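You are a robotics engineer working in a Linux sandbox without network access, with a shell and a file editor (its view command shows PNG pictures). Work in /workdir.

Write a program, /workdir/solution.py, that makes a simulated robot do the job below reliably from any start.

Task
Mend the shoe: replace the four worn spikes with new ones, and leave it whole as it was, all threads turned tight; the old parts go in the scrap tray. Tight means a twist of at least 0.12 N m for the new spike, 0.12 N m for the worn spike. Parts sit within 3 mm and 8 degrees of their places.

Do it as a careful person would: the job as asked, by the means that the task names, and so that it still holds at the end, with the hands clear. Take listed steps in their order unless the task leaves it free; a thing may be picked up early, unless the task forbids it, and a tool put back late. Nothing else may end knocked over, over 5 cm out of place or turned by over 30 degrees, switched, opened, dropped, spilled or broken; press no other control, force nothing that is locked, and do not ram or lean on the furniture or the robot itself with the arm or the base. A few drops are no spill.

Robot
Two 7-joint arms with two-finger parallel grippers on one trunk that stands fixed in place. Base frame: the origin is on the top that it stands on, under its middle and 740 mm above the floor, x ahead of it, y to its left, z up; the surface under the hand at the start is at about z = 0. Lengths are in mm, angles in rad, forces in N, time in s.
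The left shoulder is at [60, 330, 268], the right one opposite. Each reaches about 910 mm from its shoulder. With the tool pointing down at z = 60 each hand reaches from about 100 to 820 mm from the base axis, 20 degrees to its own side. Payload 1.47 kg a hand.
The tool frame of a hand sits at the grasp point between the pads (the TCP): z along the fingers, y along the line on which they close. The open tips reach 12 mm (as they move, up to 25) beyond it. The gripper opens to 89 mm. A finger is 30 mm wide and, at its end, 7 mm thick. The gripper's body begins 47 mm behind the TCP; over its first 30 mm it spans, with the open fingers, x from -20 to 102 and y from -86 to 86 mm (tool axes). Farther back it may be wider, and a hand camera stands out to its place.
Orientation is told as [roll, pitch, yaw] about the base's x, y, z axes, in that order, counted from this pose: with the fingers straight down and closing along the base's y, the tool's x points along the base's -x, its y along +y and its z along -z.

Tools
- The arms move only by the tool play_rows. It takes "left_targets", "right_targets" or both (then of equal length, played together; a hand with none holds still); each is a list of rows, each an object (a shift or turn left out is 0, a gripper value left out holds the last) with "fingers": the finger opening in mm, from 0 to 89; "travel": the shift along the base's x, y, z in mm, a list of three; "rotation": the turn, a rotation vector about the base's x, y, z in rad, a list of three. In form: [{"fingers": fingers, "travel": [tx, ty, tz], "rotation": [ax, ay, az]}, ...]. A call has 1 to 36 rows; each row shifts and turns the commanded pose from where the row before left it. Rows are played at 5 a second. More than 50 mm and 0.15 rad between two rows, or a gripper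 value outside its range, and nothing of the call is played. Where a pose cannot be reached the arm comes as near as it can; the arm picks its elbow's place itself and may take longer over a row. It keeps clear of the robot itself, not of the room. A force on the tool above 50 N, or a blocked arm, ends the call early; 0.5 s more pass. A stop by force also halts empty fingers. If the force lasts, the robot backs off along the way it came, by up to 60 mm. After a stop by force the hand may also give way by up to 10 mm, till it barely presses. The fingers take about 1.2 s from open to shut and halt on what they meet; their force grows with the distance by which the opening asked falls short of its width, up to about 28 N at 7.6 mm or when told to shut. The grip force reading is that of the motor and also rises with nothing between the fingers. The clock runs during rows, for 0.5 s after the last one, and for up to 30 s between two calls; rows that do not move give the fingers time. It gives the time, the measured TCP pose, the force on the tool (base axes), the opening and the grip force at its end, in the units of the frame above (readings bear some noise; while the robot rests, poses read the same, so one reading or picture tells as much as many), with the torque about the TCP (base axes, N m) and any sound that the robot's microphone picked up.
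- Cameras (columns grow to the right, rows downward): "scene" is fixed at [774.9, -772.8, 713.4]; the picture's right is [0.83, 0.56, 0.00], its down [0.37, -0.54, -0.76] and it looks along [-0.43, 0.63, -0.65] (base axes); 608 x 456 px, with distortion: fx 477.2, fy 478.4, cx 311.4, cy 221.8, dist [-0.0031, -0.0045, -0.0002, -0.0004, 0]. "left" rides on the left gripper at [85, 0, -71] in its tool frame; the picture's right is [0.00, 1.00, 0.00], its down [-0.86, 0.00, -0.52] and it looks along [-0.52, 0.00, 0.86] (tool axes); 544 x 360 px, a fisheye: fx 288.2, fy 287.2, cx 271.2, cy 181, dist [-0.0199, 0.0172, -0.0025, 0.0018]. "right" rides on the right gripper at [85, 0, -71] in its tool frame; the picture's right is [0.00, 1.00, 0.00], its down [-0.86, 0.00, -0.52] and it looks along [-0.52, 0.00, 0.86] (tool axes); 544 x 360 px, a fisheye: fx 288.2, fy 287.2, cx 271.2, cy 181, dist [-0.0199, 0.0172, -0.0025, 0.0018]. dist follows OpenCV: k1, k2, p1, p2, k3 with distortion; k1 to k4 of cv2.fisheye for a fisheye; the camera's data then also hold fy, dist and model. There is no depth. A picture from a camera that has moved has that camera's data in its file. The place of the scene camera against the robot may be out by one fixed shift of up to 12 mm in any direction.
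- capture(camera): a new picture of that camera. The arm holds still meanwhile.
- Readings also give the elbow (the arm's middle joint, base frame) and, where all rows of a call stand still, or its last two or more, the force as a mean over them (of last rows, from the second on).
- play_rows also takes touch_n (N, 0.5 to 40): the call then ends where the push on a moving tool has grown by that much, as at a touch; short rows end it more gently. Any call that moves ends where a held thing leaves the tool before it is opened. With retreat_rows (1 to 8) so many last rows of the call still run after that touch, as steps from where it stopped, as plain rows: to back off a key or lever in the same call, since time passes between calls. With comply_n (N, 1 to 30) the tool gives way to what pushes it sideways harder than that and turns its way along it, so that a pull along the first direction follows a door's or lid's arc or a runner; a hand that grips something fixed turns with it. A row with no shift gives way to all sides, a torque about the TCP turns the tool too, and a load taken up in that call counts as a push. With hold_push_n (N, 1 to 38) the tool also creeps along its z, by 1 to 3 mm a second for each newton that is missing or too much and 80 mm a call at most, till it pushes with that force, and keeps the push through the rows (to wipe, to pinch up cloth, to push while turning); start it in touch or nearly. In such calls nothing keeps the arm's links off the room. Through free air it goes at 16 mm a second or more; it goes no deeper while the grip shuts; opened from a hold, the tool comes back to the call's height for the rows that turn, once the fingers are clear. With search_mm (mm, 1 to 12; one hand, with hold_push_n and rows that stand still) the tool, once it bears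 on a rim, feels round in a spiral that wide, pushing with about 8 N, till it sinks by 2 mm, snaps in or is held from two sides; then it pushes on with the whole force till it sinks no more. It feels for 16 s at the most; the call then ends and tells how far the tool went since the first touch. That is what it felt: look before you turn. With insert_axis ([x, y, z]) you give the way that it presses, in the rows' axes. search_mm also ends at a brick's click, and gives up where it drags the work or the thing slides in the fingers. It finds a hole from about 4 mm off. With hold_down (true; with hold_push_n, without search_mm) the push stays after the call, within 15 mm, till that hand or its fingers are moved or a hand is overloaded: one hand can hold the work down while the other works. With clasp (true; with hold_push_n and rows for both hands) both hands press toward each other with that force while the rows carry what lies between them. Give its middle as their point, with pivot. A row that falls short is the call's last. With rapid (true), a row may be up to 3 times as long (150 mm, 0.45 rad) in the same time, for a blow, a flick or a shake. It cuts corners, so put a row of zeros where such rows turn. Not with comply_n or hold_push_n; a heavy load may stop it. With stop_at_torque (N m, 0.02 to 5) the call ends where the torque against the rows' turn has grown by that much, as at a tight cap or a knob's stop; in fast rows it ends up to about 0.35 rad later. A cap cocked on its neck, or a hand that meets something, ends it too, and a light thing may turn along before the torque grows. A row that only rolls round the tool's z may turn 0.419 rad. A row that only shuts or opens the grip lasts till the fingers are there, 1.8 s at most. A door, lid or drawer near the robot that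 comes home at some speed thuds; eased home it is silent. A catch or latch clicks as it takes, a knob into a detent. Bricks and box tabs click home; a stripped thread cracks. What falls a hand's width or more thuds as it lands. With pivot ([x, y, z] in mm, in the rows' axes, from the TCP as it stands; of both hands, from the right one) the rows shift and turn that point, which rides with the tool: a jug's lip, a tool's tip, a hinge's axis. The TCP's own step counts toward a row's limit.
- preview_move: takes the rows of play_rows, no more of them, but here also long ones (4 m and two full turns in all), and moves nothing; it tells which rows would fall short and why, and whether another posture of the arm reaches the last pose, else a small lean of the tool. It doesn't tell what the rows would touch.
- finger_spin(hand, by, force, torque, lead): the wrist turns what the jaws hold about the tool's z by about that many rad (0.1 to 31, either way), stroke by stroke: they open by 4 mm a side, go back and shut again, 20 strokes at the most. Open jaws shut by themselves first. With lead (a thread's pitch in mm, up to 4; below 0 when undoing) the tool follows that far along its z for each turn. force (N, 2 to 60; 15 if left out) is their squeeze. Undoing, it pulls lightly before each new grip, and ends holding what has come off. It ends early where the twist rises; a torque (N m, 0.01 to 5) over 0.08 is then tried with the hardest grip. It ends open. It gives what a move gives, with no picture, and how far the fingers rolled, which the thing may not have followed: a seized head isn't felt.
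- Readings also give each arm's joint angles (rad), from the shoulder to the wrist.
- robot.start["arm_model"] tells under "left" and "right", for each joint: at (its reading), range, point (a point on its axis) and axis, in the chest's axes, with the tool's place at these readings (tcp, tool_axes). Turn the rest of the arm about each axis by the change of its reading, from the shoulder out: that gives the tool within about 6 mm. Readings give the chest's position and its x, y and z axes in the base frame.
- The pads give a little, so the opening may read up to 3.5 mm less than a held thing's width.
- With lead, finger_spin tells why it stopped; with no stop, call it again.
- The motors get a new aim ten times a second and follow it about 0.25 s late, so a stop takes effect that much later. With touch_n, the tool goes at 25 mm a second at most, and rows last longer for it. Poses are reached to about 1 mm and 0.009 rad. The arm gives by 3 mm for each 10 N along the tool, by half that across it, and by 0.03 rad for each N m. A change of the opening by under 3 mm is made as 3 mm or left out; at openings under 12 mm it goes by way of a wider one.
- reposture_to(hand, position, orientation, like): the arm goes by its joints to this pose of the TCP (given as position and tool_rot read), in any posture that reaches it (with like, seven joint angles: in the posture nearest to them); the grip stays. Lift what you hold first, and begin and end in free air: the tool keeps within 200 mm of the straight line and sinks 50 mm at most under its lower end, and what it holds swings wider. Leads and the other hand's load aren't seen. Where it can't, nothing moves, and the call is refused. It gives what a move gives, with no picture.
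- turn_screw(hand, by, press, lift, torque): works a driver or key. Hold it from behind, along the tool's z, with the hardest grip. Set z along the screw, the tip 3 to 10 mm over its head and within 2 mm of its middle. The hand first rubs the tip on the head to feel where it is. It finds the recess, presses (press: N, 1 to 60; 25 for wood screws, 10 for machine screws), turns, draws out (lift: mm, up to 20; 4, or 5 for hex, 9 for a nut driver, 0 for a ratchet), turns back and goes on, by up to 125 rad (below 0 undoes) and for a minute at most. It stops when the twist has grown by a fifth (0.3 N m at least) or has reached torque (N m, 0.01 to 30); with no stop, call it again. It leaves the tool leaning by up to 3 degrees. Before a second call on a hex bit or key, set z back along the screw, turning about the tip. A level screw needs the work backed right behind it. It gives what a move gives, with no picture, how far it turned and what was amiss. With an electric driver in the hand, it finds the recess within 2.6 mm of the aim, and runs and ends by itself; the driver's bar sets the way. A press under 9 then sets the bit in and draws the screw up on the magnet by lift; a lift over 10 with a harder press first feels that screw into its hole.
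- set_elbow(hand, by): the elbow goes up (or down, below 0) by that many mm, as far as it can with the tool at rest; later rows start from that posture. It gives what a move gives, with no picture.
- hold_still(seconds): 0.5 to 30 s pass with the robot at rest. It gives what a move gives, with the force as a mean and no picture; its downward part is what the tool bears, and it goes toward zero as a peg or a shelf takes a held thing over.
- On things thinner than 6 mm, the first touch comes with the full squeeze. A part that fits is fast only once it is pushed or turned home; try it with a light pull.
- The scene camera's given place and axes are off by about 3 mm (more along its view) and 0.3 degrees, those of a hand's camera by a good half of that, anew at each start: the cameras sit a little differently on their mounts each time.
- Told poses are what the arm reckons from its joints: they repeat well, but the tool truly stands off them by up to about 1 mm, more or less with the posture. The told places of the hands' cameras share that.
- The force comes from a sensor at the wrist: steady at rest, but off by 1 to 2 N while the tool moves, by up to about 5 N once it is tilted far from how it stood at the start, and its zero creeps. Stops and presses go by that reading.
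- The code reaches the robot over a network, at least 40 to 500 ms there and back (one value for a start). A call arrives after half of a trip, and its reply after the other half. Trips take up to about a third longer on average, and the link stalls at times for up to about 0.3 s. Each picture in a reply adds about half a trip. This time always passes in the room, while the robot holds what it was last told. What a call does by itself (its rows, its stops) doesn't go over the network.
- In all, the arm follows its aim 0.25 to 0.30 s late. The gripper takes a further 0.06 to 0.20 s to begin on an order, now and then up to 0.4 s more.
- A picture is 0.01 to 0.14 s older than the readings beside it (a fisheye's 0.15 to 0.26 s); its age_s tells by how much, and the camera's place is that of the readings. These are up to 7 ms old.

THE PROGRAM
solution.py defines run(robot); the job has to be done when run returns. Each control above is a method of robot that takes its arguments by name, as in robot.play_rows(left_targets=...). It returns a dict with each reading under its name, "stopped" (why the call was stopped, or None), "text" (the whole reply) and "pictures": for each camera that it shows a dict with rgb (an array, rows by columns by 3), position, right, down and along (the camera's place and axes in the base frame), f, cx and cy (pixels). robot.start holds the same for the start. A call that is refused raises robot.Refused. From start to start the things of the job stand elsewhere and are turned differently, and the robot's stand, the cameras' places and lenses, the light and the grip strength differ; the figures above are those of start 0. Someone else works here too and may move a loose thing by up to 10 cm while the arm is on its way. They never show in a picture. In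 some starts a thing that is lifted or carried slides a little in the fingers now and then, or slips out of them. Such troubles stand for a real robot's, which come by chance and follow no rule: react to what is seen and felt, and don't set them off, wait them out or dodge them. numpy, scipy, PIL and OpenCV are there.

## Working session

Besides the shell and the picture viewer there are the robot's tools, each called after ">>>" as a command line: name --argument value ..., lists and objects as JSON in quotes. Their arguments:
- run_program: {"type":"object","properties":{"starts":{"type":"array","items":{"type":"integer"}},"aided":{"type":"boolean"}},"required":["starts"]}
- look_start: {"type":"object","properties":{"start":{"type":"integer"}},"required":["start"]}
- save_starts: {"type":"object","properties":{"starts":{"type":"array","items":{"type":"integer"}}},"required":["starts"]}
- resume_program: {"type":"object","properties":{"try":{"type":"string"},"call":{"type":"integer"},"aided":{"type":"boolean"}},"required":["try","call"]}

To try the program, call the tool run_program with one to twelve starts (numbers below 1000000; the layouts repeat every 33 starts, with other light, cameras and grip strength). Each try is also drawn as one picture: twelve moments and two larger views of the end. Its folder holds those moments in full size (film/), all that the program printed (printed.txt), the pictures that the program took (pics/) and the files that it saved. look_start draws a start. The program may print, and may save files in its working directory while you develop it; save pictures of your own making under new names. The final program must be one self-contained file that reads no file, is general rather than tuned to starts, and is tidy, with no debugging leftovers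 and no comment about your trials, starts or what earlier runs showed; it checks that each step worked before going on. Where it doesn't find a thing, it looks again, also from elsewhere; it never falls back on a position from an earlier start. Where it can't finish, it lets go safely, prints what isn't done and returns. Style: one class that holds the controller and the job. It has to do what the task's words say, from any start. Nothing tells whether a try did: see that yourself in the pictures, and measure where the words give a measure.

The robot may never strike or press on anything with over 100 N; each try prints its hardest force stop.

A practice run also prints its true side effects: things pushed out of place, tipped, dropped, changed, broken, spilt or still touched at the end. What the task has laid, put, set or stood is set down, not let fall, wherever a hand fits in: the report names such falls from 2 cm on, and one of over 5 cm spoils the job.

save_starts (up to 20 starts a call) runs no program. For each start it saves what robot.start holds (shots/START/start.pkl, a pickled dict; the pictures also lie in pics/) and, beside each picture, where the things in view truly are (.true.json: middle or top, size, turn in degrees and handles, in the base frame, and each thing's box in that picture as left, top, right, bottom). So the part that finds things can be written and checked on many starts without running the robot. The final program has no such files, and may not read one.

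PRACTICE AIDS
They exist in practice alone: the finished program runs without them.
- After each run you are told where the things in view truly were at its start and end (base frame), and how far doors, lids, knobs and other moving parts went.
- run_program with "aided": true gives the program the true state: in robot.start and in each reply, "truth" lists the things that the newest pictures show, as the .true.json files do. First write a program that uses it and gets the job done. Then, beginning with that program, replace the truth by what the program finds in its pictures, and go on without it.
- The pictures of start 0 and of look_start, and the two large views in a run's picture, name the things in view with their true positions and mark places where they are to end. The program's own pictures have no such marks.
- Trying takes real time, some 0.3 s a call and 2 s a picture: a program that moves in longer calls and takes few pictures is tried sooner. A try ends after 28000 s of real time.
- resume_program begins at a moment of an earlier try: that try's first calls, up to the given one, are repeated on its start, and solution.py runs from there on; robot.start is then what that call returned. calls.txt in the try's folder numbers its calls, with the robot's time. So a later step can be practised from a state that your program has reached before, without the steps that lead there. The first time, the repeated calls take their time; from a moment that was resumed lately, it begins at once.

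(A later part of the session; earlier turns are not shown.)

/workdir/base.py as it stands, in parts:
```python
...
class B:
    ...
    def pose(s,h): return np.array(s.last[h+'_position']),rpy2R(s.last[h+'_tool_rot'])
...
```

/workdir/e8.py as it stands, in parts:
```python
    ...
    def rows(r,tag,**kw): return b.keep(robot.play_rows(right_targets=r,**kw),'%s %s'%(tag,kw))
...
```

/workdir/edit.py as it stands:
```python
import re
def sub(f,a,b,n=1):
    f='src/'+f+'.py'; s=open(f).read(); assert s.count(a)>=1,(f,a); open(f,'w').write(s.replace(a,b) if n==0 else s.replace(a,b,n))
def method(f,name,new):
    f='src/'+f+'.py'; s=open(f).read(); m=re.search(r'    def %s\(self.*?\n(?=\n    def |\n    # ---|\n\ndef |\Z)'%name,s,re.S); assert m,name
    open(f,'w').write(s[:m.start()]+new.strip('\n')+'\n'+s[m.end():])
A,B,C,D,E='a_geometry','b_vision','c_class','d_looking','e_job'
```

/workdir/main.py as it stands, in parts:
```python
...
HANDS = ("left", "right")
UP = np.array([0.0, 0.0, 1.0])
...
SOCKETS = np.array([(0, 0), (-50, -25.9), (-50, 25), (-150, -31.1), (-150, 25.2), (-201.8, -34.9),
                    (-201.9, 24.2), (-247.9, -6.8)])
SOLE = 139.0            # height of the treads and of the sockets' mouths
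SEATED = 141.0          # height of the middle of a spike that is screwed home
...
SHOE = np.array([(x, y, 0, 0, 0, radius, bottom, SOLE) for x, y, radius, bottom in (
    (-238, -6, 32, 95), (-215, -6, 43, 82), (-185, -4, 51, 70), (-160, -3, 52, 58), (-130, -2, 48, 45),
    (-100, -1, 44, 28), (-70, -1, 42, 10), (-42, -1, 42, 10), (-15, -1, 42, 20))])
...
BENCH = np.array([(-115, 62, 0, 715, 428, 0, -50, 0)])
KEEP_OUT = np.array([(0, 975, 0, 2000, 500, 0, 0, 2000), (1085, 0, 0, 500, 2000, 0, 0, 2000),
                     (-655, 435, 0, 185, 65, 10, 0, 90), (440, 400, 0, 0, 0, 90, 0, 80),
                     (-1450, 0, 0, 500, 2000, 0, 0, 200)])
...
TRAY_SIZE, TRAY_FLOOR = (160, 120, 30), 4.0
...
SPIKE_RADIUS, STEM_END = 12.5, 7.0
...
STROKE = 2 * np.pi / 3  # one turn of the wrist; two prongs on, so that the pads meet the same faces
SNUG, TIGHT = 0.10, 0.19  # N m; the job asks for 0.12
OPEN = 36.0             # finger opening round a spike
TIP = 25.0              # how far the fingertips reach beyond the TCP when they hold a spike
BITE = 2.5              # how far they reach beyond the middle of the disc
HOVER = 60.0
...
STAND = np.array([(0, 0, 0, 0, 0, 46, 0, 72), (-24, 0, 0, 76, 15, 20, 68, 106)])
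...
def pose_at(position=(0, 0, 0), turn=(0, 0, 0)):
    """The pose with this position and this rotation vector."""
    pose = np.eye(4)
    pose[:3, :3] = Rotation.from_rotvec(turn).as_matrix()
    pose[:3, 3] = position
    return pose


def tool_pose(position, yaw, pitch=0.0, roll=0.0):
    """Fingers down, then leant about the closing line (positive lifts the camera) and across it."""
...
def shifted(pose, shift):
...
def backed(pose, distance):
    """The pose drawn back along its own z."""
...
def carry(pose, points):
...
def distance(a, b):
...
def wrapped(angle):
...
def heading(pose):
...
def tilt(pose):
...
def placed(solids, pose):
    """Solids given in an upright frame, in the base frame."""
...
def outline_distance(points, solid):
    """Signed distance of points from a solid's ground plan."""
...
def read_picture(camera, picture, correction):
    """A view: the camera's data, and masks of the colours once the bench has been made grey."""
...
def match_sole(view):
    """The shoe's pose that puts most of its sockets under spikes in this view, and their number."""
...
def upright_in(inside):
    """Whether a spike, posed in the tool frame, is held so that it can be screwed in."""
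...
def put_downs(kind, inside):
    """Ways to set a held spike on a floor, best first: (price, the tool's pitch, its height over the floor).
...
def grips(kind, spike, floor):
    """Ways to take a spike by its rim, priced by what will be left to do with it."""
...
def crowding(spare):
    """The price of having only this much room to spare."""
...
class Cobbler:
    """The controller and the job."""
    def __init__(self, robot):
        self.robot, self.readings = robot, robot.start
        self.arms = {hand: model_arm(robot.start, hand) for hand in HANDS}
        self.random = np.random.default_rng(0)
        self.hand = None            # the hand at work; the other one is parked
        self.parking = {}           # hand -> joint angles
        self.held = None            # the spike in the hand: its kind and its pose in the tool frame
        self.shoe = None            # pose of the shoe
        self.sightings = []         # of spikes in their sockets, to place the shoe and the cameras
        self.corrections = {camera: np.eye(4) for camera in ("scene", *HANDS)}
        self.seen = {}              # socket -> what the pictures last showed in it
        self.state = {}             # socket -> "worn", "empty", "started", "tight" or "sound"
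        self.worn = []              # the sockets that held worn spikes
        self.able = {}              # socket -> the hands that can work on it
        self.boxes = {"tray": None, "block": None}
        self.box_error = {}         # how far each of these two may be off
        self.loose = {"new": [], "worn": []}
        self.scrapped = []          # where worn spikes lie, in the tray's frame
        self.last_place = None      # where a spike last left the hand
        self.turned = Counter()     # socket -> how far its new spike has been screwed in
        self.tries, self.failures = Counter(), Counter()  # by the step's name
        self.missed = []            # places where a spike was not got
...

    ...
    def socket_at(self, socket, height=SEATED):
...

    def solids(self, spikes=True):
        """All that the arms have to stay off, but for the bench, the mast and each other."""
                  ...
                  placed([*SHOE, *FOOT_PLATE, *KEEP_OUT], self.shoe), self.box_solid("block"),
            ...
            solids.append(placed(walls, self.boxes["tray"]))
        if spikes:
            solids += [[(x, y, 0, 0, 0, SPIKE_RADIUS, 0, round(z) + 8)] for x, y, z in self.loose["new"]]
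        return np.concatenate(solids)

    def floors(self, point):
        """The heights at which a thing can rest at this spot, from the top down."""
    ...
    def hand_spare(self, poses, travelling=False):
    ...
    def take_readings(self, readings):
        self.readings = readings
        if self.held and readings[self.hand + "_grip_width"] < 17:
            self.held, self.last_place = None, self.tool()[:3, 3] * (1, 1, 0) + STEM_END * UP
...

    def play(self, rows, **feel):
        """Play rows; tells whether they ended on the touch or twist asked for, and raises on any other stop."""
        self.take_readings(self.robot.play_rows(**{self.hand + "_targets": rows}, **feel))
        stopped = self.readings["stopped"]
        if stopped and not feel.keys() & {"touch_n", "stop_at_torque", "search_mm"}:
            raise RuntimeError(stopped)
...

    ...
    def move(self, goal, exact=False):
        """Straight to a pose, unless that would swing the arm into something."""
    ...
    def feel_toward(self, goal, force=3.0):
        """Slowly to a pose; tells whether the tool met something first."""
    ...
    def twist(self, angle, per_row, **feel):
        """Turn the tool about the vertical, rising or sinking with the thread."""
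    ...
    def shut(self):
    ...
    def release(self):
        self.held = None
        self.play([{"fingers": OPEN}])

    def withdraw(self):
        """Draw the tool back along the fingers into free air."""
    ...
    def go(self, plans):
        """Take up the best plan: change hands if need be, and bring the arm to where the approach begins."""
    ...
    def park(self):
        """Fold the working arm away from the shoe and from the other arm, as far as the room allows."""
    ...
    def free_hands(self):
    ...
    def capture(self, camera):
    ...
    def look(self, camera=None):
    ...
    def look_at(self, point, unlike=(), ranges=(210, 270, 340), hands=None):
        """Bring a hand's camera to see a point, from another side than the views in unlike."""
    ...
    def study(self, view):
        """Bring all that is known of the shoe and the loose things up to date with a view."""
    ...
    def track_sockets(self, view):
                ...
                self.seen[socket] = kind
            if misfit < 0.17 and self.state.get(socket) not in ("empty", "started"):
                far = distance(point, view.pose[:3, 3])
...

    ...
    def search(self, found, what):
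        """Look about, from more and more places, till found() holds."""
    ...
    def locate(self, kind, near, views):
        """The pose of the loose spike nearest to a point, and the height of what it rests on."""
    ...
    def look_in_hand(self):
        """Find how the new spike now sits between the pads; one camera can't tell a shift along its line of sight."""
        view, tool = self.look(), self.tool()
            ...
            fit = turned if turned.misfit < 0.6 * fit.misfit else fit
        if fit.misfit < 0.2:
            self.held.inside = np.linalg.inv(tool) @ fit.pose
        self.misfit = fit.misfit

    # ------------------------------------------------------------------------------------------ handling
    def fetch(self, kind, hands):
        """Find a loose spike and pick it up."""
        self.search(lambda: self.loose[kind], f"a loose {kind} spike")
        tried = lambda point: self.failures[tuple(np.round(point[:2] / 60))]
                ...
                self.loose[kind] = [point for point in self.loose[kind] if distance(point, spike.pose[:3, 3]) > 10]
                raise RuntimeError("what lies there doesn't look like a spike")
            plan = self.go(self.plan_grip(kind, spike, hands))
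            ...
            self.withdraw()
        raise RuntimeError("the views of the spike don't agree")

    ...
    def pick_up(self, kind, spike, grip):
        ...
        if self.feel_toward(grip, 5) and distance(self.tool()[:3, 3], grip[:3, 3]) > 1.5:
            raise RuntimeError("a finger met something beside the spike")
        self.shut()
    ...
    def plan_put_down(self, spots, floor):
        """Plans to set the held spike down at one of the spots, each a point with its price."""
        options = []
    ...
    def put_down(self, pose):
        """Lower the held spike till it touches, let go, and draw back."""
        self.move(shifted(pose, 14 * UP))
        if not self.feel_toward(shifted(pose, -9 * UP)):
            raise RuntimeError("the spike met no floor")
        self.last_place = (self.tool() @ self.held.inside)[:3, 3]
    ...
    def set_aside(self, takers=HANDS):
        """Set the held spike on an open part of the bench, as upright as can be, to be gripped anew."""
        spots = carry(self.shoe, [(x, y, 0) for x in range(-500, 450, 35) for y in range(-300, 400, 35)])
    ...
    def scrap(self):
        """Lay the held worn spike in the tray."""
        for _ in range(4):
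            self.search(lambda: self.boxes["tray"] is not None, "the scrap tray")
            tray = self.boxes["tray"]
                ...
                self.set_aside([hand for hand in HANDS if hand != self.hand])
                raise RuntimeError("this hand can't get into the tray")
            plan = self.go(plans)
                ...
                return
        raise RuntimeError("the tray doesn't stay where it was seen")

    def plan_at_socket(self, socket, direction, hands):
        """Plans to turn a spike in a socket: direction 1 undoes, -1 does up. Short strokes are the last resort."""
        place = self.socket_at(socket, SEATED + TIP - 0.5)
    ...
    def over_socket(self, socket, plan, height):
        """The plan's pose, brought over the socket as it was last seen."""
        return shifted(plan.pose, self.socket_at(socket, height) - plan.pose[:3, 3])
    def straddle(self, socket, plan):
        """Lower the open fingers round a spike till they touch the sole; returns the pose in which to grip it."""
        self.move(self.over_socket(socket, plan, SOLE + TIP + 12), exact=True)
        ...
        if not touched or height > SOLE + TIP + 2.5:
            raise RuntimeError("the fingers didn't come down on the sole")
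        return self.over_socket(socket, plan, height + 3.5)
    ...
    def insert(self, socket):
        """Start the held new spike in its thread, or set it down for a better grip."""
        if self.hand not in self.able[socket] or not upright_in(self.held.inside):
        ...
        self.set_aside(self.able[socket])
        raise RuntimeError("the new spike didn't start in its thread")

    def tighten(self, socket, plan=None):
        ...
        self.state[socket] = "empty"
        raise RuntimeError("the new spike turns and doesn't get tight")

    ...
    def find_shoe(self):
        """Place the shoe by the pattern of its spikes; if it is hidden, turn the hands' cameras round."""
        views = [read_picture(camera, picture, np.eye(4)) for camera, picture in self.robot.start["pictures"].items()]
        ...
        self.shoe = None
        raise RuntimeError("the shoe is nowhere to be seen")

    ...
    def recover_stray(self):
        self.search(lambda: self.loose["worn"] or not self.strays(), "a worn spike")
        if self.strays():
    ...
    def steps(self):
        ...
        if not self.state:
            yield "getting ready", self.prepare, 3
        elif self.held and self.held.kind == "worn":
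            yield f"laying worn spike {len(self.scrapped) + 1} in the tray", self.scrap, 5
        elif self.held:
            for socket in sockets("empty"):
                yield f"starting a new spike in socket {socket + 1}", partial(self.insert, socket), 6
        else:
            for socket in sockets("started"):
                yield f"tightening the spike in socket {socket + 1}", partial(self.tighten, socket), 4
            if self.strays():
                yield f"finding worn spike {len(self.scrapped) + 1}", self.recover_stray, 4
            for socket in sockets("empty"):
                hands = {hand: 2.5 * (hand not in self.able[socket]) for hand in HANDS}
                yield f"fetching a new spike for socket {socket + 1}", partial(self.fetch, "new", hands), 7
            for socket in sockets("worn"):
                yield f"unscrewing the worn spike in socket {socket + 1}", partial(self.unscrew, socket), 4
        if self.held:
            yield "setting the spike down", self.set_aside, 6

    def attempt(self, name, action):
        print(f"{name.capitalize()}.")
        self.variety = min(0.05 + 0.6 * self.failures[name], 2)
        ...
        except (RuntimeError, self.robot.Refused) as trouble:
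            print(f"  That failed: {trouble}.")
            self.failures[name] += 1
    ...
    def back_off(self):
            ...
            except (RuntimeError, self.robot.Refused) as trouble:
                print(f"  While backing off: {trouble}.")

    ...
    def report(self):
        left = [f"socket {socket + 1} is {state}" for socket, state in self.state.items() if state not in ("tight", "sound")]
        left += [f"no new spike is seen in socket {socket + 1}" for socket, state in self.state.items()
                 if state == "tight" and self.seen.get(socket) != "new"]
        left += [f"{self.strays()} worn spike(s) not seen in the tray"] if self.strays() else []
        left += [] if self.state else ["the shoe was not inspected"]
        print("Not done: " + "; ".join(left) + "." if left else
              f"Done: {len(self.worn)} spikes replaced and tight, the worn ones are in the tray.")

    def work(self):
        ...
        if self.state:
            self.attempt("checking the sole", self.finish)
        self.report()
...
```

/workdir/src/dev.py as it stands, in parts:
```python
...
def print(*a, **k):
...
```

View /workdir/v/a.png

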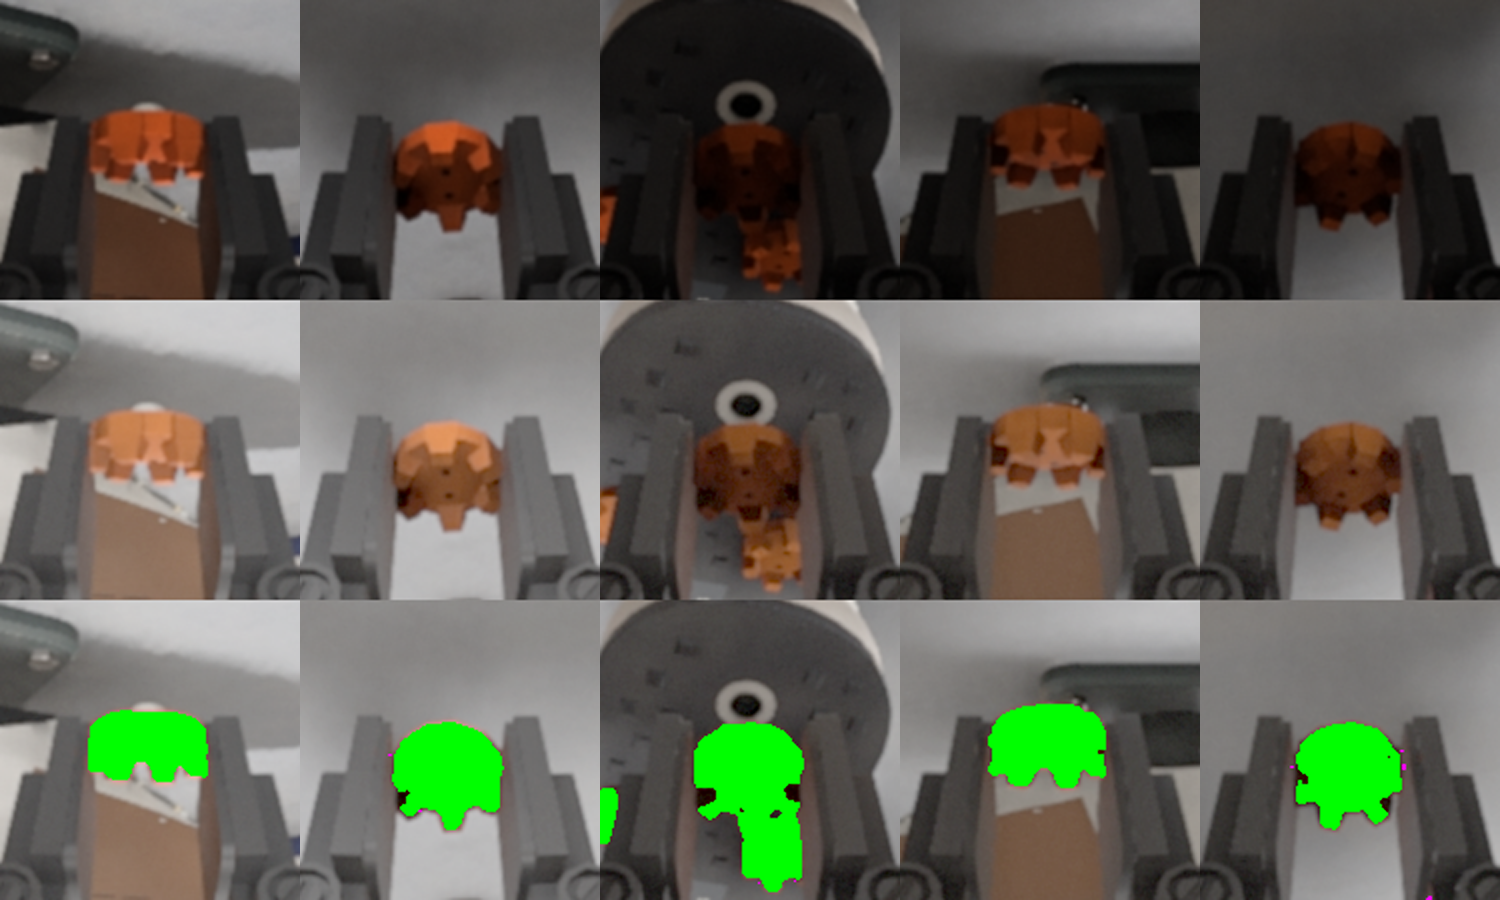

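```bash
cd /workdir && python - <<'X'
from edit import *
sub(D,'''        if fit.misfit < 0.2:
            self.held.inside = np.linalg.inv(tool) @ fit.pose
        self.misfit = fit.misfit
''','''        moved = distance(fit.pose[:3, 3], spike[:3, 3]) > 3 or distance(fit.pose[:3, 2], spike[:3, 2]) > 0.15
        if moved and fit.misfit < 0.2:
            self.held.inside = np.linalg.inv(tool) @ fit.pose
''')
sub(D,"Find how the new spike now sits between the pads; one camera can't tell a shift along its line of sight.","See whether the new spike has slid or turned between the pads, as far as one camera can tell.")
X
cat > src/e_job.py <<'E'

    # ------------------------------------------------------------------------------------------ handling

    def fetch(self, kind, hands):
        """Find a loose spike and pick it up."""
        self.search(lambda: self.loose[kind], f"a loose {kind} spike")
        here = self.tool()[:3, 3] if self.last_place is None else self.last_place
        misses = lambda point: sum(distance(point, place) < 30 for place in self.missed)
        near = min(self.loose[kind], key=lambda point: 400 * misses(point) + distance(point, here))
        self.missed.append(near)
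        views = [self.look_at(near, hands={hand: price / 2 for hand, price in hands.items()})]
        spike = self.locate(kind, near, views)
        while len(views) < 3 and (spike.misfit > 0.13 or len(views) < 2 and tilt(spike.pose) > 0.2):
            views.append(self.look_at(spike.pose[:3, 3], unlike=views))
            spike = self.locate(kind, spike.pose[:3, 3], views)
        for _ in range(3):
            if spike.misfit > 0.35:
                self.forget(kind, spike.pose[:3, 3])
                raise RuntimeError("what lies there doesn't look like a spike")
            self.target = spike.pose[:3, 3]
            plan = self.go(self.plan(grips(kind, spike.pose, spike.floor), hands))
            self.move(backed(plan.pose, HOVER))
            views = views[-2:] + [self.look()]
            before, spike = spike.pose, self.locate(kind, spike.pose[:3, 3], views)
            grip = shifted(plan.pose, spike.pose[:3, 3] - before[:3, 3])
            agreed = distance(spike.pose[:3, 3], before[:3, 3]) < 6 and distance(spike.pose[:3, 2], before[:3, 2]) < 0.3
            if agreed and spike.misfit < 0.35 and self.hand_spare(grip[None])[0] > -8:
                self.pick_up(kind, spike.pose, grip)
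                self.missed.pop()
                return
            self.withdraw()
        raise RuntimeError("the views of the spike don't agree")

    def forget(self, kind, place):
        self.loose[kind] = [point for point in self.loose[kind] if distance(point, place) > 10]

    def pick_up(self, kind, spike, grip):
        self.move(backed(grip, 20), exact=True)
        if self.feel_toward(grip, 5) and distance(self.tool()[:3, 3], grip[:3, 3]) > 1.5:
            raise RuntimeError("a finger met something beside the spike")
        self.shut()
        inside = np.linalg.inv(self.tool()) @ spike
        inside[1, 3] = 0
        self.held, self.last_place = Record(kind=kind, inside=inside), None
        self.forget(kind, spike[:3, 3])
        self.withdraw()
        if kind == "new":
            self.look_in_hand()

    def plan_put_down(self, spots, floor):
        """Plans to set the held spike down at one of the spots, each a point with its price."""
        options = []
        for price, pitch, height in put_downs(self.held.kind, self.held.inside)[:6]:
            for yaw in np.arange(12) * np.pi / 6:
                tool = tool_pose((0, 0, floor + height), yaw, pitch)
                ahead = (tool @ self.held.inside)[:3, 3]
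                options += [Record(pose=shifted(tool, (spot - ahead) * (1, 1, 0)), price=price + extra) for spot, extra in spots]
        return self.plan(options, {self.hand: 0})

    def put_down(self, pose):
        """Lower the held spike till it touches, let go, and draw back."""
        self.move(shifted(pose, 14 * UP))
        if not self.feel_toward(shifted(pose, -18 * UP)):
            raise RuntimeError("the spike met no floor")
        if self.tool()[2, 3] > pose[2, 3] + 9:
            raise RuntimeError("something is in the way of the spike")
        self.last_place = (self.tool() @ self.held.inside)[:3, 3]
        if self.held.kind == "new":
            self.loose["new"].append(self.last_place)
        self.release()
        self.move(backed(self.tool(), 20))
        self.withdraw()

    def set_aside(self, takers=HANDS):
        """Set the held spike on an open part of the bench, as upright as can be, to be gripped anew."""
        spots = carry(self.shoe, [(x, y, 0) for x in range(-500, 450, 35) for y in range(-300, 400, 35)])
        far = lambda solids: np.min([outline_distance(spots, solid) for solid in solids], axis=0)
        tall = np.concatenate([placed([*SHOE, *KEEP_OUT], self.shoe), STAND,
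                               [(*arm.shoulder[:2], 0, 0, 0, 90, 0, 0) for arm in self.arms.values()]])
        room = np.min([far(tall) - 100, 2 * (far(self.solids()) - 50), -far(placed(BENCH, self.shoe)) - 90], axis=0)
        stretch = lambda hand: np.abs(distance(spots[:, :2], self.arms[hand].shoulder[:2]) - 420)
        stretch = np.maximum(stretch(self.hand), np.min([stretch(hand) for hand in takers], axis=0))
        prices = crowding(room / 4) + (stretch / 170) ** 2 + distance(spots, self.tool()[:3, 3]) / 400
        best = [index for index in np.argsort(prices) if room[index] > 0][:10]
        self.put_down(self.go(self.plan_put_down([(spots[index], prices[index]) for index in best], 0)).pose)

    def scrap(self):
        """Lay the held worn spike in the tray."""
        for _ in range(4):
            self.search(lambda: self.boxes["tray"] is not None, "the scrap tray")
            tray = self.boxes["tray"]
            spots = [np.array([x, y, 0]) for x in range(-54, 55, 18) for y in range(-32, 33, 16)]
            nearest = lambda spot: min([distance(spot[:2], other[:2]) for other in self.scrapped], default=99)
            spots = [(carry(tray, spot), max(0, 45 - nearest(spot)) / 4) for spot in spots]
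            plans = self.plan_put_down(spots, TRAY_FLOOR)
            if not plans:
                self.set_aside([hand for hand in HANDS if hand != self.hand])
                raise RuntimeError("this hand can't get into the tray")
            plan = self.go(plans)
            self.look()
            now = self.boxes["tray"]
            if now is not None and distance(now[:3, 3], tray[:3, 3]) < 12 and self.hand_spare(plan.pose[None])[0] > -4:
                self.put_down(plan.pose)
                strays = self.strays()
                self.look()
                if self.strays() == strays and TRAY_FLOOR in self.floors(self.last_place):
                    self.scrapped.append(carry(np.linalg.inv(self.boxes["tray"]), self.last_place))
                return
        raise RuntimeError("the tray doesn't stay where it was seen")

    # ------------------------------------------------------------------------------------------ screwing

    def plan_at_socket(self, socket, direction, hands):
        """Plans to turn a spike in a socket: direction 1 undoes, -1 does up. Short strokes are the last resort."""
        place = self.socket_at(socket, SEATED + TIP - 0.5)
        options = [Record(pose=tool_pose(place, yaw), price=0) for yaw in np.arange(24) * np.pi / 12]
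        return self.plan(options, hands, direction * STROKE) or self.plan(options, hands, direction * STROKE / 2)

    def over_socket(self, socket, plan, height):
        """The plan's pose, brought over the socket as it was last seen."""
        return shifted(plan.pose, self.socket_at(socket, height) - plan.pose[:3, 3])

    def roll_back(self, pose):
        """Turn the tool back to where a stroke begins."""
        angle = wrapped(heading(pose) - heading(self.tool()))
        if abs(angle) > 0.1:
            self.twist(angle, 0.3)

    def straddle(self, socket, plan):
        """Lower the open fingers round a spike till they touch the sole; returns the pose in which to grip it."""
        self.move(self.over_socket(socket, plan, SOLE + TIP + 12), exact=True)
        touched = self.feel_toward(self.over_socket(socket, plan, SOLE + TIP - 7))
        height = self.tool()[2, 3]
        if not touched or height > SOLE + TIP + 2.5:
            raise RuntimeError("the fingers didn't come down on the sole")
        return self.over_socket(socket, plan, height + 3.5)

    def grip_at(self, home):
        self.roll_back(home)
        if distance(self.tool()[:3, 3], home[:3, 3]) > 1:
            self.move(home, exact=True)
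        self.shut()

    def lifts_off(self):
        """Pull lightly; tells whether the gripped spike came along. If not, the pull is eased again."""
        height = self.tool()[2, 3]
        self.play([{"travel": [0, 0, 1.3]}] * 3)
        if self.tool()[2, 3] - height > 2.2 and self.readings[self.hand + "_grip_width"] > 17:
            return True
        self.play([{"travel": [0, 0, -3.9]}, {"fingers": OPEN}])
        return False

    def unscrew(self, socket, kind):
        plan = self.go(self.plan_at_socket(socket, 1, dict.fromkeys(self.able[socket], 0)))
        self.look()
        home = self.straddle(socket, plan)
        for _ in range(int(7 * np.pi / plan.sweep)):
            self.grip_at(home)
            self.twist(plan.sweep, 0.2)
            if self.lifts_off():
                self.state[socket] = "empty"
                self.held = Record(kind=kind, inside=pose_at((0, 0, TIP - BITE - 1), (np.pi, 0, 0)))
                self.move(shifted(self.tool(), 16 * UP))
                self.withdraw()
                return
        raise RuntimeError("the spike doesn't come out")

    def insert(self, socket):
        """Start the held new spike in its thread, or set it down for a better grip."""
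        if self.hand not in self.able[socket] or not upright_in(self.held.inside):
            return self.set_aside(self.able[socket])
        plan = self.go(self.plan_at_socket(socket, -1, {self.hand: 0}))
        for _ in range(3):
            self.move(self.over_socket(socket, plan, SOLE + self.held.inside[2, 3] + STEM_END + 14))
            self.look_in_hand()
            if not upright_in(self.held.inside):
                break
            if self.start_thread(socket, plan):
                self.state[socket], self.turned[socket] = "started", -plan.sweep
                return self.tighten(socket, plan)
            self.move(shifted(self.tool(), 10 * UP))
            self.roll_back(plan.pose)
        self.withdraw()
        self.set_aside(self.able[socket])
        raise RuntimeError("the new spike didn't start in its thread")

    def start_thread(self, socket, plan):
        """Feel the stem into the socket and turn it under a light push; lets go if it then holds against a pull."""
        stem = carry(plan.pose @ self.held.inside, -STEM_END * UP)
        mouth = shifted(plan.pose, self.socket_at(socket, SOLE) - stem)
        self.move(shifted(mouth, 8 * UP), exact=True)
        if not self.feel_toward(shifted(mouth, -8 * UP)):
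            return False
        self.play([{}] * 2, hold_push_n=8, search_mm=5)
        pivot = (self.socket_at(socket) - self.tool()[:3, 3]) * (1, 1, 0)
        self.play([{"travel": [0, 0, -1.5]}])
        self.twist(plan.sweep, 0.14, pivot=(pivot * (np.linalg.norm(pivot) > 1.5)).tolist())
        self.play([{"travel": [0, 0, 1.0]}])
        return not self.lifts_off()

    def tighten(self, socket, plan=None):
        """Screw a started spike home: briskly till it is snug, then with a new grip slowly up to the full twist."""
        if plan is None:
            plan = self.go(self.plan_at_socket(socket, -1, dict.fromkeys(self.able[socket], 0)))
            self.look()
        else:
            self.move(shifted(self.tool(), 5 * UP))
            self.roll_back(plan.pose)
        home, snug, tight = self.straddle(socket, plan), False, False
        while not tight and self.turned[socket] < 7 * np.pi:
            self.grip_at(home)
            begun = heading(self.tool())
            if snug:
                tight, snug = self.twist(-0.9, 0.03, stop_at_torque=TIGHT), False
            else:
                snug = self.twist(plan.sweep, 0.14, stop_at_torque=SNUG)
            self.turned[socket] += wrapped(begun - heading(self.tool()))
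            self.release()
        self.state[socket] = "tight" if tight and self.turned[socket] > LEAST_TURN else "amiss"
        self.move(shifted(self.tool(), 20 * UP))
        self.withdraw()
        if self.state[socket] == "amiss":
            raise RuntimeError("the new spike jams early" if tight else "the new spike turns and doesn't get tight")

    # ------------------------------------------------------------------------------------------- the job

    def find_shoe(self):
        """Place the shoe by the pattern of its spikes; if it is hidden, turn the hands' cameras round."""
        views = [read_picture(camera, picture, np.eye(4)) for camera, picture in self.robot.start["pictures"].items()]
        for self.hand in HANDS * 4:
            score, shoe = max((match_sole(view) for view in views), key=lambda match: match[0])
            if score > 5.5:
                self.shoe = shoe
                for view in views:
                    self.study(view)
                return
            arm = self.arms[self.hand]
            self.play([{"rotation": [0, 0, -np.copysign(0.2, arm.axes[6, 2] * arm.at[6])]}] * 5)
            views = [self.capture(self.hand), self.capture("scene")]
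        raise RuntimeError("the shoe is nowhere to be seen")

    def inspect_sole(self, hands, least):
        """Look at the sole from several sides, till a spike has been seen in each socket that should hold one."""
        self.seen, views = {}, []
        filled = [socket for socket in range(len(SOCKETS)) if self.state.get(socket) != "empty"]
        while len(views) < 6:
            unseen = [socket for socket in filled if socket not in self.seen]
            if len(views) >= least and not unseen:
                break
            middle = np.mean([self.socket_at(socket) for socket in unseen or filled], axis=0)
            views.append(self.look_at(middle, unlike=views, ranges=(230, 280), hands=hands))

    def prepare(self):
        if self.shoe is None:
            self.find_shoe()
        for self.hand in HANDS:
            self.release()
            self.park()
        for socket in range(len(SOCKETS)):
            self.able[socket] = [hand for hand in HANDS
                                 if self.plan_at_socket(socket, 1, {hand: 0}) and self.plan_at_socket(socket, -1, {hand: 0})]
        lead = max(HANDS, key=lambda hand: (sum(hand in hands for hands in self.able.values()),
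                                            -abs(distance(self.socket_at(3)[:2], self.arms[hand].shoulder[:2]) - 430)))
        self.inspect_sole({lead: 0}, 3)
        if len(self.seen) < len(SOCKETS):
            raise RuntimeError("some of the shoe's spikes can't be made out")
        self.state = {socket: "worn" if kind == "worn" else "sound" for socket, kind in sorted(self.seen.items())}
        self.worn = [socket for socket, state in self.state.items() if state == "worn"]

    def strays(self):
        """How many worn spikes are out of the shoe, and neither in the hand nor known to be in the tray."""
        out = sum(self.state[socket] != "worn" for socket in self.worn)
        return max(0, out - len(self.scrapped) - bool(self.held and self.held.kind == "worn"))

    def recover_stray(self):
        self.search(lambda: self.loose["worn"] or not self.strays(), "a worn spike")
        if self.strays():
            self.fetch("worn", self.free_hands())

    def steps(self):
        """What can be done now, most urgent first: (name, action, how often it may be tried)."""
        sockets = lambda wanted: [socket for socket, state in self.state.items() if state == wanted]
        if not self.state:
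            yield "getting ready", self.prepare, 3
        elif self.held and self.held.kind == "worn":
            yield f"laying worn spike {len(self.scrapped) + 1} in the tray", self.scrap, 8
        elif self.held:
            for socket in sockets("empty"):
                yield f"starting a new spike in socket {socket + 1}", partial(self.insert, socket), 14
        else:
            for socket in sockets("started"):
                yield f"tightening the spike in socket {socket + 1}", partial(self.tighten, socket), 4
            for socket in sockets("amiss"):
                yield f"taking the new spike out of socket {socket + 1}", partial(self.unscrew, socket, "new"), 3
            if self.strays():
                yield f"finding worn spike {len(self.scrapped) + 1}", self.recover_stray, 6
            for socket in sockets("empty"):
                hands = {hand: 2.5 * (hand not in self.able[socket]) for hand in HANDS}
                yield f"fetching a new spike for socket {socket + 1}", partial(self.fetch, "new", hands), 16
            for socket in sockets("worn"):
                yield f"unscrewing the worn spike in socket {socket + 1}", partial(self.unscrew, socket, "worn"), 4
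        if self.held:
            yield "setting the spike down", self.set_aside, 6

    def attempt(self, name, action):
        print(f"{name.capitalize()}.")
        self.variety = min(0.05 + 0.6 * self.failures[name] + 0.2 * max(0, self.tries[name] - 3), 2)
        self.tries[name] += 1
        try:
            action()
        except (RuntimeError, self.robot.Refused) as trouble:
            print(f"  That failed: {trouble}.")
            self.failures[name] += 1
            self.back_off()
        self.target = None

    def back_off(self):
        """After a failure: let go of what is fast, draw back, and see how things stand."""
        for _ in range(2 if self.shoe is not None else 0):
            try:
                if not self.held:
                    self.release()
                self.withdraw()
                self.look("scene")
                self.look()
                return
            except (RuntimeError, self.robot.Refused) as trouble:
                print(f"  While backing off: {trouble}.")

    def finish(self):
        if self.held:
            self.set_aside()
        self.inspect_sole(self.free_hands(), 1)
        self.park()

    def report(self):
        left = [f"socket {socket + 1} is {state}" for socket, state in self.state.items() if state not in ("tight", "sound")]
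        left += [f"no new spike is seen in socket {socket + 1}" for socket, state in self.state.items()
                 if state == "tight" and self.seen.get(socket) != "new"]
        left += [f"{self.strays()} worn spike(s) not seen in the tray"] if self.strays() else []
        left += [] if self.state else ["the shoe was not inspected"]
        print("Not done: " + "; ".join(left) + "." if left else
              f"Done: {len(self.worn)} spikes replaced and tight, the worn ones are in the tray.")

    def work(self):
        while step := next((step for step in self.steps() if self.tries[step[0]] < step[2]), None):
            self.attempt(*step[:2])
        if self.state:
            self.attempt("checking the sole", self.finish)
        self.report()


def run(robot):
    Cobbler(robot).work()
E
python - <<'X'
from edit import *
sub(A,"OPEN = 36.0 ","LEAST_TURN = 4.5        # a spike that gets tight sooner sits crooked in its thread\nOPEN = 36.0 ")
sub(C,"    def solids(self, spikes=True):","    def solids(self):")
sub(C,'''        if spikes:
            solids += [[(x, y, 0, 0, 0, SPIKE_RADIUS, 0, round(z) + 8)] for x, y, z in self.loose["new"]]
''','''        solids += [[(x, y, 0, 0, 0, SPIKE_RADIUS, 0, round(z) + 8)] for x, y, z in self.loose["new"]
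                   if self.target is None or distance(self.target, (x, y, z)) > 15]
''')
sub(C,'''        self.last_place = None ''','''        self.target = None          # where the spike lies that the hand is after
        self.last_place = None ''')
sub(C,'''    def play(self, rows, **feel):
        """Play rows; tells whether they ended on the touch or twist asked for, and raises on any other stop."""
''','''    def play(self, rows, **feel):
        """Play rows; tells whether they ended on the touch or twist asked for, and raises on any other stop."""
        if rows[-1].get("fingers"):
            self.held = None
''')
sub(C,'''        self.held = None
        self.play([{"fingers": OPEN}])''','''        self.play([{"fingers": OPEN}])''')
sub(C,'"worn", "empty", "started", "tight" or "sound"','"sound", "worn", "empty", "started", "amiss" or "tight"')
sub(D,'not in ("empty", "started")','not in ("empty", "started", "amiss")')
X
sh build.sh dev; export OMP_NUM_THREADS=1; cat > mockall.sh <<'E'
cd /workdir; pkill -f mock.py; export OMP_NUM_THREADS=1; cp main.py mock.py cam.py truth.py m/; cd m; out=$1; shift; nohup python mock.py "$@" > ../$out 2>&1 &
E
timeout 500 python mock.py 5 13 0
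```

```text
5 OK  sim 686s calls 358 pics 46 minclear -31.0 falls [] cpu 43s
       That failed: the arm has no room for a move.
       That failed: the spike isn't where it was seen.
13 BAD sim 615s calls 315 pics 83 minclear 11.6 falls [] cpu 41s
       That failed: no hand can get there.
       That failed: the spike isn't where it was seen.
       That failed: no hand can get there.
       That failed: no hand can get there.
       That failed: no hand can get there.
       That failed: no hand can get there.
       That failed: no hand can get there.
       That failed: no hand can get there.
       That failed: no hand can get there.
       That failed: no hand can get there.
       That failed: no hand can get there.
       That failed: no hand can get there.
       That failed: no hand can get there.
       That failed: no hand can get there.
       That failed: no hand can get there.
       That failed: no hand can get there.
       That failed: no hand can get there.
     Not done: socket 8 is empty.
0 OK  sim 628s calls 339 pics 40 minclear 13.5 falls [] cpu 30s
```

```bash
cd /workdir && sh mockall.sh mock2.txt $(seq 20 32) $(seq 1 19)
```

```text
(no output)
```

>>> run_program --starts '[0,22,20,1]' --aided true

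```text
start 0: the program ran to its end; ended at 612 s after 354 calls; force stops 0; side effects: none; picture: runs/014_start0/film.png
truly, at the start (base frame, mm): new spike middle [659.0, -372.0, 7.0], turned 9.0 degrees; new spike middle [342.0, -323.0, 7.0], turned -84.0 degrees; new spike middle [344.0, -179.0, 141.0], turned -45.0 degrees; new spike middle [342.0, -255.0, 141.0], turned -45.0 degrees; new spike middle [435.0, -494.0, 7.0], turned -92.0 degrees; new spike middle [416.0, -322.0, 141.0], turned -45.0 degrees; new spike middle [452.0, -286.0, 141.0], turned -45.0 degrees; new spike middle [462.0, -214.0, 7.0], turned -110.0 degrees; worn spike middle [290.0, -168.0, 140.0], turned -45.0 degrees; worn spike middle [303.0, -221.0, 140.0], turned -45.0 degrees; worn spike middle [382.0, -215.0, 140.0], turned -45.0 degrees; worn spike middle [470.0, -339.0, 140.0], turned -45.0 degrees; scrap top [191.0, -64.0, 4.0], turned -45.0 degrees; spike block middle [562.0, -435.0, 8.0], turned -45.0 degrees; scrap tray middle [191.0, -64.0, 15.0], turned -45.0 degrees
truly, at the end (base frame, mm): new spike middle [290.0, -168.0, 141.0], turned 77.0 degrees; new spike middle [470.0, -339.0, 141.0], turned -91.0 degrees; new spike middle [344.0, -179.0, 141.0], turned -45.0 degrees; new spike middle [342.0, -255.0, 141.0], turned -45.0 degrees; new spike middle [303.0, -221.0, 141.0], turned -22.0 degrees; new spike middle [416.0, -322.0, 141.0], turned -45.0 degrees; new spike middle [452.0, -286.0, 141.0], turned -45.0 degrees; new spike middle [382.0, -215.0, 141.0], turned -158.0 degrees; worn spike middle [188.0, -15.0, 10.0], turned 0.0 degrees; worn spike middle [232.0, -76.0, 10.0], turned 45.0 degrees; worn spike middle [194.0, -114.0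, 10.0], turned 101.0 degrees; worn spike middle [192.0, -62.0, 10.0], turned 45.0 degrees; scrap top [191.0, -63.0, 4.0], turned -45.0 degrees
  That failed: the spike isn't where it was seen.
  That failed: the spike isn't where it was seen.
Done: 4 spikes replaced and tight, the worn ones are in the tray.
sim time 611.4 calls 354 cpu 29

start 22: the program ran to its end; ended at 49 s after 23 calls; force stops 0; side effects: none; picture: runs/014_start22/film.png
truly, at the start (base frame, mm): new spike middle [118.0, -51.0, 7.0], turned 88.0 degrees; new spike middle [89.0, -163.0, 7.0], turned -53.0 degrees; new spike middle [217.0, 130.0, 141.0], turned -90.0 degrees; new spike middle [162.0, 78.0, 141.0], turned -90.0 degrees; new spike middle [69.0, 122.0, 7.0], turned 14.0 degrees; new spike middle [167.0, -22.0, 141.0], turned -90.0 degrees; new spike middle [218.0, -22.0, 141.0], turned -90.0 degrees; new spike middle [272.0, -314.0, 11.0], turned -50.0 degrees; worn spike middle [186.0, 176.0, 140.0], turned -90.0 degrees; worn spike middle [158.0, 130.0, 140.0], turned -90.0 degrees; worn spike middle [218.0, 78.0, 140.0], turned -90.0 degrees; worn spike middle [193.0, -72.0, 140.0], turned -90.0 degrees; scrap top [218.0, 247.0, 4.0], turned 38.0 degrees; scrap tray middle [218.0, 247.0, 15.0], turned 38.0 degrees
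truly, at the end (base frame, mm): new spike middle [118.0, -51.0, 7.0], turned 88.0 degrees; new spike middle [89.0, -163.0, 7.0], turned -53.0 degrees; new spike middle [217.0, 130.0, 141.0], turned -90.0 degrees; new spike middle [162.0, 78.0, 141.0], turned -90.0 degrees; new spike middle [69.0, 122.0, 7.0], turned 14.0 degrees; new spike middle [167.0, -22.0, 141.0], turned -90.0 degrees; new spike middle [218.0, -22.0, 141.0], turned -90.0 degrees; new spike middle [272.0, -314.0, 11.0], turned -50.0 degrees; worn spike middle [186.0, 176.0, 140.0], turned -90.0 degrees; worn spike middle [158.0, 130.0, 140.0], turned -90.0 degrees; worn spike middle [218.0, 78.0, 140.0], turned -90.0 degrees; worn spike middle [193.0, -72.0, 140.0], turned -90.0 degrees; scrap top [218.0, 247.0, 4.0], turned 38.0 degrees
  That failed: the arm took another posture.
  That failed: the arm took another posture.
  That failed: the arm took another posture.
Not done: the shoe was not inspected.
sim time 47.4 calls 23 cpu 17

start 20: the program ran to its end; ended at 745 s after 455 calls; force stops 0; side effects: none; picture: runs/014_start20/film.png
truly, at the start (base frame, mm): new spike middle [230.0, 62.0, 7.0], turned 5.0 degrees; new spike middle [-38.0, 165.0, 7.0], turned -151.0 degrees; new spike middle [387.0, 292.0, 141.0], turned -135.0 degrees; new spike middle [311.0, 294.0, 141.0], turned -135.0 degrees; new spike middle [301.0, 134.0, 7.0], turned 175.0 degrees; new spike middle [244.0, 220.0, 141.0], turned -135.0 degrees; new spike middle [280.0, 184.0, 141.0], turned -135.0 degrees; new spike middle [374.0, 223.0, 7.0], turned -175.0 degrees; worn spike middle [397.0, 347.0, 140.0], turned -135.0 degrees; worn spike middle [345.0, 334.0, 140.0],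 turned -135.0 degrees; worn spike middle [351.0, 255.0, 140.0], turned -135.0 degrees; worn spike middle [227.0, 166.0, 140.0], turned -135.0 degrees; scrap top [502.0, 446.0, 4.0], turned -135.0 degrees; scrap tray middle [502.0, 446.0, 15.0], turned -135.0 degrees
truly, at the end (base frame, mm): new spike middle [345.0, 334.0, 141.0], turned 58.0 degrees; new spike middle [397.0, 347.0, 141.0], turned 99.0 degrees; new spike middle [387.0, 292.0, 141.0], turned -135.0 degrees; new spike middle [311.0, 294.0, 141.0], turned -135.0 degrees; new spike middle [351.0, 255.0, 141.0], turned -39.0 degrees; new spike middle [244.0, 220.0, 141.0], turned -135.0 degrees; new spike middle [280.0, 184.0, 141.0], turned -135.0 degrees; new spike middle [227.0, 166.0, 141.0], turned 148.0 degrees; worn spike middle [455.0, 441.0, 11.0], turned 18.0 degrees; worn spike middle [553.0, 448.0, 10.0], turned -1.0 degrees; worn spike middle [487.0, 409.0, 10.0], turned -105.0 degrees; worn spike middle [503.0, 450.0, 10.0], turned -164.0 degrees; scrap top [502.0, 446.0, 4.0], turned -135.0 degrees
  That failed: the arm took another posture.
  That failed: the spike isn't where it was seen.
  That failed: the arm took another posture.
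  That failed: it found no way there; nothing moved.
  That failed: the arm took another posture.
Done: 4 spikes replaced and tight, the worn ones are in the tray.
sim time 745.0 calls 455 cpu 60

start 1: the program ran to its end; ended at 700 s after 408 calls; force stops 0; side effects: none; picture: runs/014_start1/film.png
truly, at the start (base frame, mm): new spike middle [556.0, -417.0, 7.0], turned 179.0 degrees; new spike middle [434.0, -142.0, 7.0], turned 98.0 degrees; new spike middle [274.0, -108.0, 141.0], turned -45.0 degrees; new spike middle [271.0, -184.0, 141.0], turned -45.0 degrees; new spike middle [262.0, -281.0, 7.0], turned 147.0 degrees; new spike middle [346.0, -251.0, 141.0], turned -45.0 degrees; new spike middle [382.0, -215.0, 141.0], turned -45.0 degrees; new spike middle [462.0, -452.0, 7.0], turned 29.0 degrees; worn spike middle [219.0, -98.0, 140.0], turned -45.0 degrees; worn spike middle [232.0, -150.0, 140.0], turned -45.0 degrees; worn spike middle [311.0, -144.0, 140.0], turned -45.0 degrees; worn spike middle [399.0, -268.0, 140.0], turned -45.0 degrees; scrap top [173.0, -63.0, 4.0], turned -177.0 degrees; spike block middle [491.0, -364.0, 8.0], turned -45.0 degrees; scrap tray middle [173.0, -63.0, 15.0], turned -177.0 degrees
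truly, at the end (base frame, mm): new spike middle [232.0, -150.0, 141.0], turned -102.0 degrees; new spike middle [399.0, -268.0, 141.0], turned 41.0 degrees; new spike middle [274.0, -108.0, 141.0], turned -45.0 degrees; new spike middle [271.0, -184.0, 141.0], turned -45.0 degrees; new spike middle [219.0, -98.0, 141.0], turned 162.0 degrees; new spike middle [346.0, -251.0, 141.0], turned -45.0 degrees; new spike middle [382.0, -215.0, 141.0], turned -45.0 degrees; new spike middle [311.0, -144.0, 141.0], turned -172.0 degrees; worn spike middle [134.0, -50.0, 10.0], turned -15.0 degrees; worn spike middle [193.0, -50.0, 10.0], turned 65.0 degrees; worn spike middle [141.0, -89.0, 10.0], turned -105.0 degrees; worn spike middle [161.0, -71.0, 11.0], turned -136.0 degrees; scrap top [172.0, -66.0, 4.0], turned -177.0 degrees
  That failed: the arm took another posture.
  That failed: it found no way there; nothing moved.
  That failed: the fingers didn't come down on the sole.
  That failed: the fingers didn't close on a spike's rim.
  That failed: the spike isn't where it was seen.
  That failed: it found no way there; nothing moved.
  That failed: the arm took another posture.
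Done: 4 spikes replaced and tight, the worn ones are in the tray.
sim time 698.4 calls 408 cpu 50
```

```bash
cd /workdir && uniq -c mock2.txt
```

```text
      1 20 OK  sim 863s calls 447 pics 89 minclear 13.4 falls [] cpu 107s
      1        That failed: a finger met something beside the spike.
      1        That failed: the spike isn't where it was seen.
      1        That failed: there is no free way for the arm.
      1        That failed: a finger met something beside the spike.
      1        That failed: there is no free way for the arm.
      1        That failed: a finger met something beside the spike.
      1        That failed: the spike isn't where it was seen.
      4        That failed: a finger met something beside the spike.
      1 21 OK  sim 601s calls 321 pics 36 minclear 12.9 falls [] cpu 35s
      1        That failed: the spike isn't where it was seen.
      1 22 BAD sim 653s calls 330 pics 83 minclear 6.8 falls [] cpu 67s
      1        That failed: no hand can get there.
      1        That failed: the spike isn't where it was seen.
     15        That failed: no hand can get there.
      1      Not done: socket 8 is empty.
      1 23 OK  sim 604s calls 322 pics 36 minclear 7.3 falls [] cpu 39s
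      1        That failed: the spike isn't where it was seen.
      1 24 OK  sim 610s calls 326 pics 39 minclear 7.7 falls [] cpu 47s
      1        That failed: the spike isn't where it was seen.
      1 25 BAD sim 498s calls 251 pics 67 minclear 4.0 falls [] cpu 299s
     16        That failed: there is no free way for the arm.
      4        That failed: no hand can get there.
      1      Not done: socket 6 is empty; socket 8 is worn.
      1 26 BAD sim 642s calls 328 pics 86 minclear 12.6 falls [] cpu 63s
      1        That failed: the spike isn't where it was seen.
      1        That failed: no hand can get there.
      1        That failed: the spike isn't where it was seen.
     16        That failed: no hand can get there.
      1      Not done: socket 8 is empty.
      1 27 OK  sim 610s calls 322 pics 36 minclear 6.4 falls [] cpu 42s
      1        That failed: the spike isn't where it was seen.
      1 28 OK  sim 617s calls 330 pics 43 minclear 13.0 falls [] cpu 41s
      2        That failed: the spike isn't where it was seen.
      1 29 OK  sim 611s calls 329 pics 44 minclear 13.4 falls [] cpu 34s
      3        That failed: the spike isn't where it was seen.
      1 30 OK  sim 662s calls 349 pics 47 minclear 9.1 falls [] cpu 45s
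      2        That failed: the spike isn't where it was seen.
```

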